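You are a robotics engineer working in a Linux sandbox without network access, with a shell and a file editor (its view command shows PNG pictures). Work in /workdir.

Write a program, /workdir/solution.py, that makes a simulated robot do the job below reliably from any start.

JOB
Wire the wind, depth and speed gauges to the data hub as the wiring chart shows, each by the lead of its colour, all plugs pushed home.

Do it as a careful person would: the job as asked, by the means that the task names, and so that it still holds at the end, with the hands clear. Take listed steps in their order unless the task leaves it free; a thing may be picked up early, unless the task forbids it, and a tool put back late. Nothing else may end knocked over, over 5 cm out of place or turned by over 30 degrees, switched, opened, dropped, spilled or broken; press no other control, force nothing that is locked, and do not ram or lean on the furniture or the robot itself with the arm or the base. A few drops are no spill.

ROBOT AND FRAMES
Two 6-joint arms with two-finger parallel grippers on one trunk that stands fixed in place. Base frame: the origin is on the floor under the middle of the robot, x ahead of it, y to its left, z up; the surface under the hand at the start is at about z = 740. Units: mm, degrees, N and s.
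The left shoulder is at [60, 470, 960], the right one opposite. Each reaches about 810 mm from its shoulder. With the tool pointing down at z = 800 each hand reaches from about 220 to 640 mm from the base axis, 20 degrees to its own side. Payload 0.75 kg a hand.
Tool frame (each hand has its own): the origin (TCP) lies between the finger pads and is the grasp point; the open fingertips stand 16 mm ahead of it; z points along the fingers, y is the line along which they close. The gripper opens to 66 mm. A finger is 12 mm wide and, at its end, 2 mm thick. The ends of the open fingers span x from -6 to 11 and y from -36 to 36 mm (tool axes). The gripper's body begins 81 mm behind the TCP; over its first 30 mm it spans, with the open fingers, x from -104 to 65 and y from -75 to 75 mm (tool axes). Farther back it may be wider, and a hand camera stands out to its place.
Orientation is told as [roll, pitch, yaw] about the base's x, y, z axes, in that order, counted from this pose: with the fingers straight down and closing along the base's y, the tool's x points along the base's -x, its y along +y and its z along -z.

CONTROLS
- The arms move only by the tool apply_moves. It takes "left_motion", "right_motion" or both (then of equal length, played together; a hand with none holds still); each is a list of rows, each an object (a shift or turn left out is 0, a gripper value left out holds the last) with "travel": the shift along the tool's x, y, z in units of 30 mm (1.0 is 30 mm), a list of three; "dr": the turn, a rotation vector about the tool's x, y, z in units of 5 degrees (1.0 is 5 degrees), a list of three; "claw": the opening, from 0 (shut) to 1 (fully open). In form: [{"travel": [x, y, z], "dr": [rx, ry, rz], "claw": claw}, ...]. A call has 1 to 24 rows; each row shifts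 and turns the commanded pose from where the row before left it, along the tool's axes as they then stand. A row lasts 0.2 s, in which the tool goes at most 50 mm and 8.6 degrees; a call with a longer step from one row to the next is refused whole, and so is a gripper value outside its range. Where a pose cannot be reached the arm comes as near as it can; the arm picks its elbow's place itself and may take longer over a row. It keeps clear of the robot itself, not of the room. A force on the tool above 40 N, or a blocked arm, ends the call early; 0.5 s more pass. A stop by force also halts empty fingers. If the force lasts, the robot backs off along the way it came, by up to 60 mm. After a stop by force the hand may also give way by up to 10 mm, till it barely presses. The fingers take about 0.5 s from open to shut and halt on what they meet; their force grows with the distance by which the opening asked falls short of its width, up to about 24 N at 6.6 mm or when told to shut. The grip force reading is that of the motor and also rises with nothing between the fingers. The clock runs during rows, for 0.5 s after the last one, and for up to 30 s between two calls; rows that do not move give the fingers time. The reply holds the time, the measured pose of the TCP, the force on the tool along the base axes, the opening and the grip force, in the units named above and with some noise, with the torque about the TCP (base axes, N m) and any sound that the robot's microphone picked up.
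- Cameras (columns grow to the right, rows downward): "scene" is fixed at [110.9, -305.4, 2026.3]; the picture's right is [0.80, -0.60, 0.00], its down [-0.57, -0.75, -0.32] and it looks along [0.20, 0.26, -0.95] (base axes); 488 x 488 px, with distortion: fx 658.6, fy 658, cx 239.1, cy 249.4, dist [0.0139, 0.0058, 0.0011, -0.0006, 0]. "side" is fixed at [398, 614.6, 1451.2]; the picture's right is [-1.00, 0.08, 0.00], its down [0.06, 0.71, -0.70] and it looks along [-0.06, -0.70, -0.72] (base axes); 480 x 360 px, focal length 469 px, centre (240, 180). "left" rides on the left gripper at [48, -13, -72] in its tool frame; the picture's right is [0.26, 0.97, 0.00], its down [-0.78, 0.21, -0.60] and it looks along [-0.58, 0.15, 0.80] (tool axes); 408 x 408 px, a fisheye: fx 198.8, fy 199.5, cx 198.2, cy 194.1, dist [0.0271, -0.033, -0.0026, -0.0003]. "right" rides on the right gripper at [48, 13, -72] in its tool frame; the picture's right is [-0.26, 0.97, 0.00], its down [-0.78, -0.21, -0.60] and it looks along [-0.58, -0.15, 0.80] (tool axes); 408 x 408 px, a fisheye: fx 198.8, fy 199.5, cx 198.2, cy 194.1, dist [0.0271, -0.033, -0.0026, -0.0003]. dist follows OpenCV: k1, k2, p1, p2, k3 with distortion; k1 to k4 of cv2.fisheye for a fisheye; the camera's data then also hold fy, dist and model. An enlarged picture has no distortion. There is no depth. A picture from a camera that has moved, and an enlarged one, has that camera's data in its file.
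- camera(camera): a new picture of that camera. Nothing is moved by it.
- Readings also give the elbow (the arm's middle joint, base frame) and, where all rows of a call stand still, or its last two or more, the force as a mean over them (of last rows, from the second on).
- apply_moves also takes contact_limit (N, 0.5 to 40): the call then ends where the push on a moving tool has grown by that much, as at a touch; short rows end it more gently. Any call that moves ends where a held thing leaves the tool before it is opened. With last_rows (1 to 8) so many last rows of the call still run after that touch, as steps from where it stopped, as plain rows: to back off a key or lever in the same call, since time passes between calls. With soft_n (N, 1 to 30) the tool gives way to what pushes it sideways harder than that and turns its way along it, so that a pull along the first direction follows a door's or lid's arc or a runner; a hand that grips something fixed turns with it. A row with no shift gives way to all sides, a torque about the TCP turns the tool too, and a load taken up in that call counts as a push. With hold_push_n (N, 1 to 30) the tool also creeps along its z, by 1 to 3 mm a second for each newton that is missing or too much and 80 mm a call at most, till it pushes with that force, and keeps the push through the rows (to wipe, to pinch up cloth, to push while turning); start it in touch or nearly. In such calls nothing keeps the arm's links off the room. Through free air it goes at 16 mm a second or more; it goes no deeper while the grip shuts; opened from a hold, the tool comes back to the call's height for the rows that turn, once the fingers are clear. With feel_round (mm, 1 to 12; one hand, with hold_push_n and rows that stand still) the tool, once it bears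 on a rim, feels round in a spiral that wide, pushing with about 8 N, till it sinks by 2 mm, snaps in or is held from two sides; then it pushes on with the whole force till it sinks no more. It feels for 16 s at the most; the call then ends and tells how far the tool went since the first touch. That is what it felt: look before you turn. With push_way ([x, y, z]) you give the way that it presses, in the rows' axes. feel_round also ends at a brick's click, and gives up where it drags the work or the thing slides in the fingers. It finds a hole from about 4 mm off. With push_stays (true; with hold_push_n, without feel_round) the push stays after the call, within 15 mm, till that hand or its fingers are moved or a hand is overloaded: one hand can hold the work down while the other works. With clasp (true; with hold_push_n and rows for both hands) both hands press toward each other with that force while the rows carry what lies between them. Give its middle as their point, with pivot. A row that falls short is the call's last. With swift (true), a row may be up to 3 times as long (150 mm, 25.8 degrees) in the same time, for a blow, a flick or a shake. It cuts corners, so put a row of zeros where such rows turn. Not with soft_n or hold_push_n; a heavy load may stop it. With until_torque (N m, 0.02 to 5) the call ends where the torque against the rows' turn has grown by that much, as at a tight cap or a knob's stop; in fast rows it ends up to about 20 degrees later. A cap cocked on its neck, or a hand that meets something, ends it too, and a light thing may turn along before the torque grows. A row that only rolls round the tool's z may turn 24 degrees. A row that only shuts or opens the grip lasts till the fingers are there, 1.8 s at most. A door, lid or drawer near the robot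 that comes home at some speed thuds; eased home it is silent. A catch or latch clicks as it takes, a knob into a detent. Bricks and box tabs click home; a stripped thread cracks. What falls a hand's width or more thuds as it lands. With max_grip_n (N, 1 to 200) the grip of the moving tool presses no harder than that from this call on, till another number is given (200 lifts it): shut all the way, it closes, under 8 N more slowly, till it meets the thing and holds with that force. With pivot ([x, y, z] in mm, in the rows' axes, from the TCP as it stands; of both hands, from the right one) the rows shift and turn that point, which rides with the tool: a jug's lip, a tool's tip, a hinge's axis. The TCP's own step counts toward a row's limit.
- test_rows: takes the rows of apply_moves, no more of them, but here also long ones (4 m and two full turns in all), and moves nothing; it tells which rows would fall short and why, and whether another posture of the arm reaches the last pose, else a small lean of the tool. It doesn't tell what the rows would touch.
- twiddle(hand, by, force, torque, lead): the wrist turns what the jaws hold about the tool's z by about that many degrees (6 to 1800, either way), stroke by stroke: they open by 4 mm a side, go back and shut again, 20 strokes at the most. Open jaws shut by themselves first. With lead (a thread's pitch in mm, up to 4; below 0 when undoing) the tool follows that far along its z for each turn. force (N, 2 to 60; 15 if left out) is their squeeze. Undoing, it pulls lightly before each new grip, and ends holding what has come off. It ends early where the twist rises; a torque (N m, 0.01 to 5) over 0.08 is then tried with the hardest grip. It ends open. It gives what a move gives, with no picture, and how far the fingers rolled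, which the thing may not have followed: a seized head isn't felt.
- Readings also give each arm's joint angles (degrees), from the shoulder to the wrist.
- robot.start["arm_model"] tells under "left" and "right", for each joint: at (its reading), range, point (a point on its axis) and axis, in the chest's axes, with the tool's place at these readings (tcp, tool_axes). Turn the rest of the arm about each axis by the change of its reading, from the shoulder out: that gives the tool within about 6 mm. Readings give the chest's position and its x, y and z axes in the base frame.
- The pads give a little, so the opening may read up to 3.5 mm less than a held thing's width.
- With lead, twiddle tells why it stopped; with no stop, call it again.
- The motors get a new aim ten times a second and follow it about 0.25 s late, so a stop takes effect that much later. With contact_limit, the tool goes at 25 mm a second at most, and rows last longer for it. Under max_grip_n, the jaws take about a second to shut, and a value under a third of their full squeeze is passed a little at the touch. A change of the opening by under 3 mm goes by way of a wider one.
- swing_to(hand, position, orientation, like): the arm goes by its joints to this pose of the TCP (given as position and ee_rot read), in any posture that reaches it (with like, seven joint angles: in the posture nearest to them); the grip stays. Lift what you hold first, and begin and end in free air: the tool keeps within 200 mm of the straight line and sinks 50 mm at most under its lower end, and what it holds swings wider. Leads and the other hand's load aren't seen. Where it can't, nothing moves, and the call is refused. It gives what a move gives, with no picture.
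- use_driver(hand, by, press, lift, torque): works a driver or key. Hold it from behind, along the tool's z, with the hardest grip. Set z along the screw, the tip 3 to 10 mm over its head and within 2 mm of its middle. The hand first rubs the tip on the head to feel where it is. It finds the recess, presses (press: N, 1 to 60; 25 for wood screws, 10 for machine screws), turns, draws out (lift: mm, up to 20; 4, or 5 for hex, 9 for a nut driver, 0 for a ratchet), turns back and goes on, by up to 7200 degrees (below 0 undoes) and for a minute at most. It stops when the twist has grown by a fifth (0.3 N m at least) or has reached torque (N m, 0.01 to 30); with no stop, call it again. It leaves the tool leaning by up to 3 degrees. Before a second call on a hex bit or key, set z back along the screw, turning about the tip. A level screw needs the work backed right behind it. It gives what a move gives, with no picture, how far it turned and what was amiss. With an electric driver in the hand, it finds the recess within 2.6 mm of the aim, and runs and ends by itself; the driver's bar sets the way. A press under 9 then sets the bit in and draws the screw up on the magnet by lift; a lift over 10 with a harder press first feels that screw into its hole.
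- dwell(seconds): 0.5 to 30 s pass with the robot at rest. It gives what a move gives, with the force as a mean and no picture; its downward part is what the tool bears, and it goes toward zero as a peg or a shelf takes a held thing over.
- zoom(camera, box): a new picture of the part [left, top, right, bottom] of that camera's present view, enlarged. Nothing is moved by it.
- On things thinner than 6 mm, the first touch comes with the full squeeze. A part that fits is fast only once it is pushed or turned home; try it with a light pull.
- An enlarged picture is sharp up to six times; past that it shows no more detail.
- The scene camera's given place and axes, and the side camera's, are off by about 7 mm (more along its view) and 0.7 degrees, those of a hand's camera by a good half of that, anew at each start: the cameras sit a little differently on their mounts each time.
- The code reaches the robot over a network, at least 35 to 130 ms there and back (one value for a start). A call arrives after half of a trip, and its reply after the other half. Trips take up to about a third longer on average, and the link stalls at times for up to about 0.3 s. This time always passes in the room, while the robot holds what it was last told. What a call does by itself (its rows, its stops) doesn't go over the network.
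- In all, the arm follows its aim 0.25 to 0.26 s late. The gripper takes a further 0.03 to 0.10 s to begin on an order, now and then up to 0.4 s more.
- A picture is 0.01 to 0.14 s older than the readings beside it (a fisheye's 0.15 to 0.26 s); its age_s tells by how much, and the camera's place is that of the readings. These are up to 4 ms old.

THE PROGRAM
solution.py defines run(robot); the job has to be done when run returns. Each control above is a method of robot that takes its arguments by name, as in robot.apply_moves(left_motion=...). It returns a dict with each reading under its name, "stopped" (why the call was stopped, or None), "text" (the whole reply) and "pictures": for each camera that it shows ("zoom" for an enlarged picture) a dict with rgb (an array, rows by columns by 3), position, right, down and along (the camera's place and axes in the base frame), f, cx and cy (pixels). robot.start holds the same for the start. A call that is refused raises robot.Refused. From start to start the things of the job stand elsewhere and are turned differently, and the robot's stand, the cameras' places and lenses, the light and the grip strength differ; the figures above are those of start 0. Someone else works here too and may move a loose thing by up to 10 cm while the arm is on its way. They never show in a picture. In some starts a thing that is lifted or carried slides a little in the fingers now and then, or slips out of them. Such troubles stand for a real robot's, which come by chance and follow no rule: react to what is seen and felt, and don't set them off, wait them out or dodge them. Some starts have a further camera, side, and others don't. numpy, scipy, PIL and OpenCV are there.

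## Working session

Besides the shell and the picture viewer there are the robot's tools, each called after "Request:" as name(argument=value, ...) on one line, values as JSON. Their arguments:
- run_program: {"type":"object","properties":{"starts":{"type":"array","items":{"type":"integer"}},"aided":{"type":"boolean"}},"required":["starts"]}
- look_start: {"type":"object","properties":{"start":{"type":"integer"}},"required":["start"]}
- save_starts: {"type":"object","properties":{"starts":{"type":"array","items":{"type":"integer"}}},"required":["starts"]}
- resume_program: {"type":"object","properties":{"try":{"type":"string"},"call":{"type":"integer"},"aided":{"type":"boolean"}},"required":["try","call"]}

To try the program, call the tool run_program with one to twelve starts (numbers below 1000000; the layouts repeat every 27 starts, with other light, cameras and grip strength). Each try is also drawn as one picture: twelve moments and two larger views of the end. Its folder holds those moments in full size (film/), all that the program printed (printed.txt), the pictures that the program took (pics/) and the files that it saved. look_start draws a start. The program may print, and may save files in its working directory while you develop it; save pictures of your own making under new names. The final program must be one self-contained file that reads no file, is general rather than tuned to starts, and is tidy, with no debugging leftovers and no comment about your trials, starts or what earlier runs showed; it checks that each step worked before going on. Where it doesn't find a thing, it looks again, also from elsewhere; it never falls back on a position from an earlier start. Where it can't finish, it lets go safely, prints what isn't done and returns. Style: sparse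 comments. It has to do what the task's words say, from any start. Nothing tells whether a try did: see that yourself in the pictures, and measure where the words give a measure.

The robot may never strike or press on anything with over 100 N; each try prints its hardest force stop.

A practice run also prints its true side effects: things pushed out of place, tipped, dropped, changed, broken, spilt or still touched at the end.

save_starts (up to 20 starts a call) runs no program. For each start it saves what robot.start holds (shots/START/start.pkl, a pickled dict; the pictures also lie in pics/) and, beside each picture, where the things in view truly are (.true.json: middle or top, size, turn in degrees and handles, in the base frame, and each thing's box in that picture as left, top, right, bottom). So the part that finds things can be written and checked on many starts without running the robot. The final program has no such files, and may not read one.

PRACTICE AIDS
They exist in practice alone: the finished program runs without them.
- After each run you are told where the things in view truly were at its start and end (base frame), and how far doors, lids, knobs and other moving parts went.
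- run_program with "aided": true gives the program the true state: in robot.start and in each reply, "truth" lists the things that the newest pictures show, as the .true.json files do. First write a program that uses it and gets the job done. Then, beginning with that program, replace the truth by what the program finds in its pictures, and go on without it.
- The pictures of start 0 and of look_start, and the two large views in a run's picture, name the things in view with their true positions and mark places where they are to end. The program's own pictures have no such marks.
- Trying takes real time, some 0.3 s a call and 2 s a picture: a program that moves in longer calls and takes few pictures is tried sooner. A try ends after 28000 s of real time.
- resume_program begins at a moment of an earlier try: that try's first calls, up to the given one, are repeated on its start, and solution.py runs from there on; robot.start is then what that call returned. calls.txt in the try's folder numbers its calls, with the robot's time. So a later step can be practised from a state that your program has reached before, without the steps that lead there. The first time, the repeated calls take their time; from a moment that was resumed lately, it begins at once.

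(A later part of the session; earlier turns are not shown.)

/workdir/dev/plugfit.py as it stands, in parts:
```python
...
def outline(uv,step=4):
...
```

```bash
cd /workdir; cat > dev/p1_core.py <<'E'
"""Wires the wind, depth and speed gauges to the data hub as the wiring chart shows.

Lengths are in mm and angles in degrees; a pose is a 4 x 4 matrix. The world frame is the base
frame as the scene camera sees it. Each hand ties its readings to it by looking at the sockets.
"""
import cv2
import numpy as np
from scipy.ndimage import gaussian_filter1d, map_coordinates
from scipy.spatial.transform import Rotation

TABLE_Z = 740.0
UP = np.array([0.0, 0.0, 1.0])
TOOL_DOWN = np.diag([-1.0, 1.0, -1.0])
FINGERTIP = np.array([4.0, 0.0, 15.5])
FULL_OPENING = 66.0

# Panel frame: origin in the hub's middle socket, x into the socket, z up.
SOCKET_HEIGHT = 42.0
HUB_SOCKETS = (55.0, 0.0, -55.0)
GAUGE_SOCKETS = (137.5, -137.5, -237.5)
SOCKETS = HUB_SOCKETS + GAUGE_SOCKETS
RING_OUTER, RING_INNER = 9.85, 6.44
DISPLAY_MIDDLE = np.array([43.0, 0.0, 50.0])
DISPLAY_UP = np.array([0.893, 0.0, 0.450])
DISPLAY_HALF = (35.3, 27.1)

# Plug frame: origin in the middle of the body's front face, x along the pin.
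PIN_LENGTH = 10.0
PLUG_HALF = 8.0
BODY_PROFILE = ((0.0, 7.9, 4.0), (-30.4, 8.0, 4.0), (-34.8, 4.95, 3.2))
SLEEVE_PROFILE = ((-34.8, 4.2, 2.0), (-45.0, 2.95, 2.0))
PLUG_FACETS = 20


class Trouble(Exception):
    """A step didn't work and has to be tried anew."""


# ---------------------------------------------------------------- geometry

def turn(vector):
    return Rotation.from_rotvec(vector, degrees=True).as_matrix()


def turn_vector(matrix):
    return Rotation.from_matrix(matrix).as_rotvec(degrees=True)


def pose(position=(0, 0, 0), rotation=np.eye(3)):
    result = np.eye(4)
    result[:3, :3], result[:3, 3] = rotation, position
    return result


def level_pose(position, heading):
    return pose(position, turn([0, 0, heading]))


def heading_of(frame):
    return np.degrees(np.arctan2(frame[1, 0], frame[0, 0]))


def wrap(angle):
    return (angle + 180) % 360 - 180


def inv(frame):
    return np.linalg.inv(frame)


def apply(frame, points):
    return np.asarray(points, float) @ frame[:3, :3].T + frame[:3, 3]


def raised(frame, height):
    return pose(height * UP) @ frame


def unit(vectors):
    return vectors / (np.linalg.norm(vectors, axis=-1, keepdims=True) + 1e-12)


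class View:
    """A picture with its camera."""

    def __init__(self, data, correction=np.eye(4)):
        self.rgb = np.asarray(data["rgb"])
        axes = Rotation.from_matrix(np.array([data["right"], data["down"], data["along"]], float).T)
        self.frame = correction @ pose(data["position"], axes.as_matrix())
        self.focal = np.array([data["f"], data.get("fy", data["f"])], float)
        self.centre = np.array([data["cx"], data["cy"]], float) - 0.5
        self.dist = np.array(data.get("dist", np.zeros(5)), float)
        self.fisheye = data.get("model") == "fisheye"

    @property
    def eye(self):
        return self.frame[:3, 3]

    def project(self, points):
        x, y, z = np.moveaxis((np.asarray(points, float) - self.eye) @ self.frame[:3, :3], -1, 0)
        k = self.dist
        if self.fisheye:
            radius = np.hypot(x, y) + 1e-9
            angle = np.minimum(np.arctan2(radius, z), 1.5)
            scale = angle * np.polyval([k[3], k[2], k[1], k[0], 1], angle ** 2) / radius
            u, v = x * scale, y * scale
        else:
            x, y = x / np.maximum(z, 1e-3), y / np.maximum(z, 1e-3)
            r2 = np.minimum(x * x + y * y, 4.0)
            scale = np.polyval([k[4], k[1], k[0], 1], r2)
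            u = x * scale + 2 * k[2] * x * y + k[3] * (r2 + 2 * x * x)
            v = y * scale + 2 * k[3] * x * y + k[2] * (r2 + 2 * y * y)
        return np.stack([u, v], -1) * self.focal + self.centre

    def ray(self, pixel):
        """The direction of a pixel of an enlarged picture."""
        return unit(self.frame[:3, :3] @ np.append((pixel - self.centre) / self.focal, 1))

    def inside(self, pixels, margin=1.0):
        size = np.array(self.rgb.shape[1::-1])
        return np.all((pixels >= margin) & (pixels <= size - 1 - margin), axis=-1)

    def box(self, points):
        """The square part of this picture that holds the points."""
        pixels = self.project(points)
        size = np.array(self.rgb.shape[1::-1])
        low, high = np.clip(pixels.min(0), 0, size), np.clip(pixels.max(0), 0, size)
        side = np.clip((high - low).max(), size.min() / 6, size.min())
        corner = np.clip((low + high - side) / 2, 0, size - side)
        return [int(v) for v in np.concatenate([corner, corner + side])]

    def sample(self, points):
        """The colours seen at a grid of points, and which of the points are in the picture."""
        pixels = self.project(points)
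        grid = np.clip(pixels, -9, 9999).astype(np.float32)
        return cv2.remap(self.rgb, grid, None, cv2.INTER_LINEAR), self.inside(pixels)


def plane_grid(origin, first, second, shape):
    rows, columns = np.indices(shape)
    return origin + rows[..., None] * np.asarray(first) + columns[..., None] * np.asarray(second)


def cube(middle, half):
    return middle + (np.indices((2, 2, 2)).reshape(3, -1).T * 2 - 1) * half


# ---------------------------------------------------------------- fitting shapes to edges

def find_edges(signal, pixels, normals, reach, least_step):
    """The steepest rise of the signal along each normal, within reach (pixels)."""
    steps = np.linspace(-1, 1, 33)
    lines = pixels[:, None] + normals[:, None] * (reach[:, None] * steps)[..., None]
    values = map_coordinates(signal, [lines[..., 1], lines[..., 0]], order=1, mode="nearest")
    slope = gaussian_filter1d(values, 1.6, axis=1, order=1)
    best = (slope * (1 - 0.3 * steps ** 2))[:, 1:-1].argmax(1) + 1
    row = np.arange(len(pixels))
    before, peak, after = (slope[row, best + k] for k in (-1, 0, 1))
    shift = np.clip(0.5 * (before - after) / (before - 2 * peak + after - 1e-9), -1, 1)
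    rise = values[row, np.minimum(best + 8, 32)] - values[row, np.maximum(best - 8, 0)]
    good = (rise > least_step) & (best > 1) & (best < 31)
    return pixels + normals * ((best + shift - 16) / 16 * reach)[:, None], good


def fit_shape(frame, pivot, spread, pictures, outline, reaches, least_step):
    """Moves a shape until its outline lies on the pictures' edges.

    pivot is the frame in which the correction is reckoned, and spread its expected size (shifts,
    then turns). pictures holds pairs of a view and its signal. outline(view, frame) gives points
    of the shape and, in the picture, the normals toward their bright side. Returns the new frame
    and, for each picture, the points and whether they lie on an edge.
    """
    spread = np.asarray(spread, float)
    local = inv(pivot) @ frame

    def moved(x):
        return pivot @ pose(x[:3] * spread[:3], turn(x[3:] * spread[3:])) @ local

    def misses(x):
        now = moved(x)
        return np.concatenate([((view.project(apply(now, points)) - found) * normals).sum(1) / noise
                               for view, points, normals, found, _, noise in edges])

    x = np.zeros(6)
    for reach in reaches:
        edges = []
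        for view, signal in pictures:
            points, normals = outline(view, moved(x))
            places = apply(moved(x), points)
            pixels = view.project(places)
            scale = view.focal[0] / np.linalg.norm(places - view.eye, axis=1)
            found, good = find_edges(signal, pixels, normals, np.maximum(reach * scale, 2.5), least_step)
            good &= view.inside(pixels, 3)
            edges.append((view, points, normals, found, good, np.maximum(0.3 * reach * scale, 0.6)))
        usable = np.concatenate([edge[4] for edge in edges])
        for _ in range(4):
            miss = misses(x)
            slopes = np.stack([(misses(x + 1e-3 * e) - miss) / 1e-3 for e in np.eye(6)], 1)
            weighted = slopes.T * (0.5 * usable / (1 + miss ** 2) ** 2)
            x = x - np.linalg.solve(weighted @ slopes + np.eye(6), weighted @ miss + x)
    hits = usable & (np.abs(misses(x)) < 1.3)
    parts = np.split(hits, np.cumsum([len(edge[1]) for edge in edges])[:-1])
    return moved(x), [(edge[1], part) for edge, part in zip(edges, parts)]


# ---------------------------------------------------------------- the panel

def panel_marks():
    """Points on the edges of the socket rings and the displays, with the way to the bright side."""
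    angles = np.linspace(0, 2 * np.pi, 32, endpoint=False)
    radial = np.stack([0 * angles, np.cos(angles), np.sin(angles)], 1)
    left = np.array([0.0, 1.0, 0.0])
    along = np.linspace(-0.8, 0.8, 12)[:, None]
    points, ways = [], []
    for y in SOCKETS:
        points += [y * left + RING_OUTER * radial, y * left + RING_INNER * radial]
        ways += [-radial, radial]
    wide, high = DISPLAY_HALF[0] * left, DISPLAY_HALF[1] * DISPLAY_UP
    for y in GAUGE_SOCKETS:
        for out, side in ((wide, high), (-wide, high), (high, wide), (-high, wide)):
            points.append(DISPLAY_MIDDLE + y * left + out + along * side)
            ways.append(np.tile(-unit(out), (len(along), 1)))
    points, ways = np.vstack(points), np.vstack(ways)
    faces = np.where(points[:, :1] > 1, np.cross(DISPLAY_UP, left), [1.0, 0.0, 0.0])
    return points, ways, np.cross(faces, ways)


def panel_outline(view, frame):
    points, ways, tangents = panel_marks()
    pixels = view.project(apply(frame, points))
    normals = unit(view.project(apply(frame, points + 0.1 * tangents)) - pixels)[:, ::-1] * [1, -1]
    across = view.project(apply(frame, points + 0.1 * ways)) - pixels
    return points, normals * np.sign((normals * across).sum(1))[:, None]


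def paleness(rgb):
    return cv2.GaussianBlur(rgb.min(2).astype(np.float32), (0, 0), 0.6)


def ring_shares(marks):
    """For each socket, the largest share of its ring's edge that one picture confirmed."""
    return {y: max(hits[np.linalg.norm(points - [0, y, 0], axis=1) < 11].mean() for points, hits in marks)
            for y in SOCKETS}


def spot_panel(view):
    """The panel's rough pose from above: three bright displays in dark frames, in a row."""
    cell, height = 2.0, TABLE_Z + SOCKET_HEIGHT + DISPLAY_MIDDLE[2]
    template = np.zeros((43, 55), np.float32)
    template[7:-7, 6:-6] = -1
    template[9:-9, 9:-9] = 0
    template[template < 0] = -1 / (template < 0).sum()
    template[11:-11, 12:-12] = 1 / (21 * 31)
    best = (-np.inf, None)
    for heading in np.arange(-20, 21, 2.0):
        frame = level_pose([540, 0, height], heading)
        grid = apply(frame, plane_grid([-200, -560, 0], [cell, 0, 0], [0, cell, 0], (200, 560)))
        colours, seen = view.sample(grid)
        contrast = cv2.filter2D(np.log(colours[..., 1] + 20.0), -1, template) * seen
        each = np.stack([np.roll(contrast, -round(y / cell), 1) for y in GAUGE_SOCKETS])
        score = (each.mean(0) + each.min(0)) / 2
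        at = np.unravel_index(score.argmax(), score.shape)
        if score[at] > best[0]:
            best = (score[at], level_pose(grid[at], heading) @ pose(-DISPLAY_MIDDLE))
    return best[1] if best[0] > 0.4 else None


def spot_rings(view, panel):
    """Where rings show on the panel's front plane, as (y, z) in the panel's frame."""
    cell = 0.7
    grid = plane_grid([0, -320, -55], [0, 0, cell], [0, cell, 0], (158, 770))
    colours, seen = view.sample(apply(panel, grid))
    picture = np.log(paleness(colours) + 25)
    radius = np.hypot(*(np.indices((39, 39)) - 19)) * cell
    score = np.full(picture.shape, -1.0, np.float32)
    for scale in (0.82, 0.9, 1.0, 1.1, 1.2):
        ring = (radius > RING_INNER * scale) & (radius < RING_OUTER * scale)
        template = cv2.GaussianBlur(ring.astype(np.float32), (0, 0), 1.2)
        match = cv2.matchTemplate(picture, template, cv2.TM_CCOEFF_NORMED)
        score[19:-19, 19:-19] = np.maximum(score[19:-19, 19:-19], match)
    peaks = (score == cv2.dilate(score, np.ones((21, 21)))) & (score > 0.5) & seen
    return grid[peaks][:, 1:]


def match_rings(view, panel):
    """The panel's rough pose in a hand's picture, from the spacing of the rings in it."""
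    spots, sockets = spot_rings(view, panel), np.array(SOCKETS)
    eye = apply(inv(panel), view.eye)
    seen = unit(np.insert(spots, 0, 0, axis=1) - eye)
    spread = np.array([15, 15, 10, 4, 4, 4.0])
    pivot = pose(view.eye, panel[:3, :3])

    def sight_lines(x):
        places = np.outer(sockets, [0, 1, 0]) - eye
        return unit(places @ turn(x[3:] * spread[3:]).T + x[:3] * spread[:3])

    best = (np.inf, None)
    for spot in range(len(spots)):
        for socket in np.flatnonzero(np.abs(sockets - spots[spot, 0]) < 60):
            x, pairs = np.zeros(6), np.array([[socket], [spot]])
            for gate in (0.07, 0.04, 0.02, 0.012):
                for _ in range(2):
                    lines = sight_lines(x)[pairs[0]]
                    miss = (lines - seen[pairs[1]]).ravel() / 0.004
                    slopes = np.stack([(sight_lines(x + 1e-3 * e)[pairs[0]] - lines).ravel() / 4e-6
                                       for e in np.eye(6)], 1)
                    x = x - np.linalg.solve(slopes.T @ slopes + np.eye(6), slopes.T @ miss + x)
                gaps = np.linalg.norm(sight_lines(x)[:, None] - seen, axis=2)
                near = np.flatnonzero(gaps.min(1) < gate)
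                pairs = np.array([near, gaps.argmin(1)[near]])
            cost = x @ x - 10 * len(near)
            if len(near) >= 3 and cost < best[0]:
                best = (cost, pivot @ pose(x[:3] * spread[:3], turn(x[3:] * spread[3:])) @ inv(pivot) @ panel)
    return best[1]


# ---------------------------------------------------------------- plugs

def solid(profile):
    angles = np.arange(PLUG_FACETS) * 2 * np.pi / PLUG_FACETS
    circle = np.stack([np.cos(angles), np.sin(angles)], 1).round(9)
    return np.vstack([np.insert(half * np.sign(circle) * np.abs(circle) ** (2 / squareness), 0, x, axis=1)
                      for x, half, squareness in profile])


BODY, SLEEVE = solid(BODY_PROFILE), solid(SLEEVE_PROFILE)


def tint(rgb, colour):
    """How strongly each pixel shows a lead's colour."""
    red, green, blue = np.moveaxis(rgb.astype(np.float32), -1, 0)
    return {"red": red - (green + blue) / 2, "yellow": (red + green) / 2 - blue, "blue": blue - red}[colour]


def colour_masks(rgb, white):
    """The pixels of each lead's colour, given the colour of something grey."""
    balanced = rgb.astype(np.float32) * (white.mean() / white).astype(np.float32)
    hue, saturation, value = np.moveaxis(cv2.cvtColor(balanced, cv2.COLOR_RGB2HSV), -1, 0)
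    lit = value > 0.22 * white.mean()
    return {"red": lit & (saturation > 0.42) & (np.abs(wrap(hue - 355)) < 17),
            "yellow": lit & (saturation > 0.33) & (np.abs(hue - 46) < 15),
            "blue": lit & (saturation > 0.30) & (np.abs(hue - 222) < 22)}


def plug_outline(view, frame):
    """The body's outline, and the black sleeve's where the body lies behind it."""
    hulls = []
    for corners in (BODY, SLEEVE):
        pixels = view.project(apply(frame, corners)).astype(np.float32)
        order = cv2.convexHull(pixels, returnPoints=False)[:, 0]
        hulls.append((corners[order], pixels[order]))
    millimetre = view.focal[0] / np.linalg.norm(frame[:3, 3] - view.eye)
    points, normals = [], []
    for (corners, pixels), (_, other), sign in zip(hulls, hulls[::-1], (1, -1)):
        for a, b, start, end in zip(corners, np.roll(corners, -1, 0), pixels, np.roll(pixels, -1, 0)):
            normal = unit(end - start)[::-1] * [1, -1]
            normal *= sign * np.sign((pixels.mean(0) - start) @ normal)
            count = round(np.linalg.norm(end - start) / millimetre / 0.6)
            for t in (np.arange(count) + 0.5) / max(count, 1):
                depth = cv2.pointPolygonTest(other, tuple(map(float, start + t * (end - start))), True)
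                if -sign * depth > 0.8 * millimetre and (sign > 0 or max(a[0], b[0]) > SLEEVE[0, 0] - 1):
                    points.append(a + t * (b - a))
                    normals.append(normal)
    return np.array(points), np.array(normals)


def fit_plug(view, colour, frame, spread, reaches):
    """A plug's pose in an enlarged picture, and the share of its outline that bears it out."""
    signal = cv2.GaussianBlur(tint(view.rgb, colour), (0, 0), 0.8)
    pivot = frame @ pose([-20, 0, 0])
    frame, marks = fit_shape(frame, pivot, spread, [(view, signal)], plug_outline, reaches, 10)
    return frame, marks[0][1].mean()


class TopView:
    """A level rectangle as the views show it, seen from straight above."""
    CELL = 1.25

    def __init__(self, views, frame, half):
        self.frame = frame
        shape = tuple(int(2 * h / self.CELL) for h in half)
        self.grid = apply(frame, plane_grid([-half[0], -half[1], 0], [self.CELL, 0, 0], [0, self.CELL, 0], shape))
        self.rgb, self.seen = np.zeros(shape + (3,), np.uint8), np.zeros(shape, bool)
        for view in views:
            colours, seen = view.sample(self.grid)
            self.rgb[seen] = colours[seen]
            self.seen |= seen
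        sight = frame[:3, :3].T @ (frame[:3, 3] - views[0].eye)
        self.slant = sight[:2] / sight[2]
        brightness = self.rgb.min(2)
        counter = self.seen & (brightness >= np.percentile(brightness[self.seen], 55))
        white = np.median(self.rgb[counter], 0) * [1.0, 0.98, 1.06] + 1
        self.masks = colour_masks(self.rgb, white)
        self.dark = np.clip(2.2 - 4 * self.rgb.max(2) / white.mean(), 0, 1).astype(np.float32) * self.seen

    def stamp(self, corners, heading):
        points = (corners + [17, 0, 0]) @ turn([0, 0, heading]).T
        flat = (points[:, :2] - points[:, 2:] * self.slant)[:, ::-1] / self.CELL + 32
        picture = np.zeros((65, 65), np.uint8)
        cv2.fillConvexPoly(picture, cv2.convexHull((flat * 16).astype(np.int32)), 1, shift=4)
        return picture

    def plugs(self, colour):
        """Plugs of a colour as (score, pose), the best first."""
        mask = self.masks[colour].astype(np.float32)
        headings = np.arange(0, 360, 7.5)
        scores = []
        for heading in headings:
            sleeve = self.stamp(SLEEVE * [1, 0.7, 0.7], heading)
            body = self.stamp(BODY, heading)
            rim = (cv2.dilate(body, np.ones((9, 9))) - cv2.dilate(body, np.ones((3, 3)))).astype(np.float32)
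            body = (body > sleeve).astype(np.float32)
            shape = cv2.filter2D(mask, -1, body / body.sum() - rim / rim.sum(), borderType=cv2.BORDER_CONSTANT)
            tail = cv2.filter2D(self.dark * (1 - mask), -1, sleeve.astype(np.float32) / sleeve.sum())
            scores.append(shape * (0.75 + 0.25 * tail))
        best, way = np.max(scores, 0), np.argmax(scores, 0)
        found = []
        while best.max() > 0.35 and len(found) < 8:
            at = np.unravel_index(best.argmax(), best.shape)
            plug = level_pose(self.grid[at], heading_of(self.frame) + headings[way[at]]) @ pose([17, 0, 0])
            found.append((float(best[at]), plug))
            offset = np.abs(apply(inv(plug), self.grid) + [17, 0, 0])
            best[(offset[..., 0] < 30) & (offset[..., 1] < 13)] = 0
        return found
E
cat > tmp/t.py <<'E'
import sys,pickle,json,glob,time; sys.path.insert(0,'dev')
from p1_core import *; from sheet import sheet
np.set_printoptions(suppress=True,linewidth=200,precision=1)
for s in range(27):
    st=pickle.load(open(f'shots/{s}/start.pkl','rb')); v=View(st['pictures']['scene']); t0=time.time()
    P=spot_panel(v)
    if P is None: print(s,None); continue
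    P2,m=fit_shape(P,P@pose([40,-50,50]),[8,8,.5,.2,.2,3],[(v,paleness(v.rgb))],panel_outline,(5,3,2),25)
    tv=TopView([v],P2@pose([-165,-35,-34]),(165,320))
    print(s,P[:3,3],round(heading_of(P),1),P2[:3,3],round(heading_of(P2),1),m[0][1][384:].mean().round(2),{c[0]:[round(a,2) for a,b in tv.plugs(c)] for c in tv.masks},round(time.time()-t0,1))
L=dict(pickle.load(open('runs/004_start0/log.pkl','rb')))
P=level_pose([530+12,45+14,782],0)
for k in(0,2,3,4,5,9,10,11,12):
    v=View(L[f'f{k}']['pic']); t0=time.time(); Q=match_rings(v,P)
    if Q is None: print(k,None,spot_rings(v,P).round().tolist()); continue
    Q2,m=fit_shape(Q,pose(v.eye),[8,8,8,3,3,3],[(v,paleness(v.rgb))],panel_outline,(3,2,1,1),15)
    print(k,len(spot_rings(v,P)),Q[:3,3],Q2[:3,3],turn_vector(Q2[:3,:3]),np.array(list(ring_shares(m).values())),round(time.time()-t0,2))
E
python3 tmp/t.py
```

```text
0 [525.  46. 782.] 0.0 [525.4  48.2 781.8] -0.4 0.34 {'r': [0.72, 0.57], 'y': [0.91, 0.69, 0.65, 0.59, 0.41, 0.38, 0.36], 'b': [0.79, 0.35]} 1.5
1 [ 504.1 -482.5  782. ] -18.0 [ 504.6 -483.3  782. ] -18.2 0.0 {'r': [0.59, 0.56, 0.51, 0.49, 0.49, 0.43, 0.41, 0.39], 'y': [0.6, 0.58, 0.52, 0.46], 'b': [0.41]} 1.6
2 [537.4  68.1 782. ] -2.0 [535.5  65.5 782.1] -1.9 0.35 {'r': [0.82, 0.8], 'y': [0.91, 0.61, 0.53, 0.51, 0.44, 0.4, 0.39, 0.39], 'b': [0.82, 0.8]} 1.5
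3 [233.7 433.6 782. ] 8.0 [236.1 434.8 782. ] 7.3 0.1 {'r': [], 'y': [0.41], 'b': []} 1.4
4 [ 352.3 -538.6  782. ] 6.0 [ 352.3 -538.6  782. ] 6.0 0.0 {'r': [0.49], 'y': [], 'b': []} 1.5
5 [ 492.5 -454.7  782. ] 16.0 [ 493.9 -451.6  782. ] 15.4 0.02 {'r': [0.65, 0.64, 0.58, 0.56, 0.54, 0.53, 0.52, 0.42], 'y': [], 'b': []} 1.4
6 [535. 104. 782.] 0.0 [535.8 104.6 781.5] -0.1 0.98 {'r': [0.83, 0.81, 0.65, 0.5, 0.49], 'y': [0.93, 0.93, 0.69, 0.53, 0.42], 'b': [0.72, 0.66]} 1.4
7 [521.  48. 782.] 0.0 [519.6  48.  782.3] 0.0 0.49 {'r': [0.86, 0.84, 0.6], 'y': [0.92, 0.78, 0.65, 0.57, 0.45], 'b': [0.73, 0.47]} 1.5
8 [527.  22. 782.] 0.0 [527.1  21.3 782.1] -0.2 0.82 {'r': [0.86, 0.85, 0.55], 'y': [0.92, 0.91, 0.63, 0.61], 'b': [0.6, 0.52]} 1.6
9 [517. 110. 782.] 0.0 [515.6 111.7 781.9] 0.1 0.36 {'r': [0.88, 0.85, 0.41, 0.36, 0.35], 'y': [0.95, 0.88, 0.44, 0.41, 0.38], 'b': [0.81]} 1.7
10 [500.4   7.3 782. ] 4.0 [500.9   6.6 782.1] 3.3 0.24 {'r': [0.87, 0.83, 0.7], 'y': [0.9, 0.9, 0.42, 0.4, 0.37], 'b': [0.81, 0.79]} 1.6
11 [517.  44. 782.] 0.0 [516.7  43.  781.9] -0.4 0.11 {'r': [0.82, 0.8], 'y': [0.93, 0.92, 0.61, 0.58, 0.45], 'b': [0.73]} 1.6
12 [513.  54. 782.] 0.0 [512.6  53.2 781.7] -0.3 0.31 {'r': [0.84, 0.68, 0.51, 0.49, 0.46, 0.46, 0.42, 0.4], 'y': [0.92, 0.87, 0.61, 0.55, 0.44, 0.43, 0.4, 0.37], 'b': [0.74, 0.72]} 1.7
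13 [524.4  98.6 782. ] -2.0 [527.   97.9 781.8] -0.7 0.83 {'r': [0.81, 0.78, 0.66, 0.51], 'y': [0.92, 0.9, 0.6, 0.59], 'b': [0.71]} 1.6
14 [525.  54. 782.] 0.0 [524.8  53.1 782. ] 0.1 0.92 {'r': [0.85, 0.83, 0.46], 'y': [0.93, 0.92, 0.64, 0.62], 'b': [0.79, 0.68]} 1.5
15 [529.   2. 782.] 0.0 [529.2   4.3 781.9] -0.1 1.0 {'r': [0.87, 0.84, 0.57], 'y': [0.93, 0.93, 0.6, 0.59, 0.44, 0.37], 'b': [0.69, 0.63]} 1.6
16 [509.   2. 782.] 0.0 [509.2   0.5 782. ] -0.1 0.19 {'r': [0.88, 0.62, 0.43, 0.4, 0.37, 0.36], 'y': [0.91, 0.72, 0.4, 0.37], 'b': [0.79, 0.77]} 1.6
17 [ 405.4 -535.7  782. ] 12.0 [ 403.6 -536.1  782. ] 12.6 0.0 {'r': [0.64, 0.62, 0.51], 'y': [], 'b': []} 1.4
18 [541.  56. 782.] 0.0 [539.7  56.4 782.1] 0.4 0.18 {'r': [0.88, 0.87, 0.5, 0.47, 0.45, 0.45, 0.39], 'y': [0.93, 0.93, 0.62, 0.6, 0.41, 0.36], 'b': [0.86]} 1.5
19 [513.  60. 782.] 0.0 [512.9  60.  781.9] -0.0 0.33 {'r': [0.84, 0.82, 0.42], 'y': [0.93, 0.89], 'b': [0.71, 0.7, 0.44, 0.39]} 1.5
20 [509.  32. 782.] 0.0 [508.8  34.6 782. ] 1.0 0.4 {'r': [0.85, 0.71, 0.58], 'y': [0.94, 0.87, 0.46, 0.35], 'b': [0.76]} 1.5
21 [525. 148. 782.] 0.0 [525.4 149.6 782.2] -0.2 1.0 {'r': [0.88, 0.83], 'y': [0.9, 0.89, 0.63, 0.43, 0.41, 0.36], 'b': [0.85, 0.83]} 1.5
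22 [529.  64. 782.] 0.0 [528.2  64.5 782.2] 0.1 0.38 {'r': [0.93, 0.9, 0.45, 0.42, 0.42], 'y': [0.91, 0.62, 0.6, 0.51, 0.38, 0.36], 'b': [0.88, 0.84]} 1.5
23 [527.  50. 782.] 0.0 [528.1  52.9 782.1] -0.6 0.33 {'r': [0.88, 0.86, 0.53, 0.5, 0.48, 0.46, 0.46, 0.46], 'y': [0.9, 0.9, 0.38, 0.37], 'b': [0.82, 0.78]} 1.4
24 [ 275.  -306.3  782. ] -4.0 [ 274.3 -306.9  782. ] -2.1 0.13 {'r': [], 'y': [], 'b': []} 1.5
25 [507.  40. 782.] 0.0 [507.6  41.3 781.7] 0.4 0.83 {'r': [0.82, 0.8, 0.5], 'y': [0.93, 0.92, 0.58, 0.58, 0.45, 0.36], 'b': [0.71]} 1.5
26 [518.5 107.8 782. ] -4.0 [517.2 105.2 782.1] -4.1 0.27 {'r': [0.88, 0.85], 'y': [0.92, 0.61, 0.41, 0.39, 0.37, 0.36, 0.35], 'b': [0.78]} 1.5
0 None [[-273.0, -20.0], [-155.0, -8.0]]
2 6 [537.8  42.9 783.2] [537.7  42.9 783.6] [ 3.   2.1 -4.9] [0.  1.  1.  1.  0.  0.6] 0.06
3 4 [539.7  40.  782. ] [539.   40.  782.6] [ 2.8  1.4 -4.9] [0.  0.3 0.9 0.  0.9 1. ] 0.06
4 None [[3.0, -22.0], [-252.0, -8.0], [-153.0, 2.0]]
5 3 [539.   46.9 782.1] [538.9  46.9 783.6] [ 2.2  1.7 -4.4] [0.  0.  0.  0.5 1.  0.8] 0.06
9 6 [521.4  54.4 781.2] [521.7  54.4 781. ] [-0.1  0.4  0.6] [0.  1.  1.  0.  0.3 0.7] 0.06
10 5 [522.5  54.7 779.7] [521.6  54.6 780.3] [-0.1  0.2  0.4] [0.8 0.7 0.8 0.  0.  0.1] 0.06
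11 3 [522.4  54.3 780.6] [520.9  55.4 781.3] [-0.3  0.7  0.3] [0.8 0.7 0.1 1.  0.  0. ] 0.06
12 4 [521.8  51.3 781.9] [521.1  51.2 782.4] [-0.1  0.7  0.5] [0.7 0.8 0.  0.8 0.  0.2] 0.06
```

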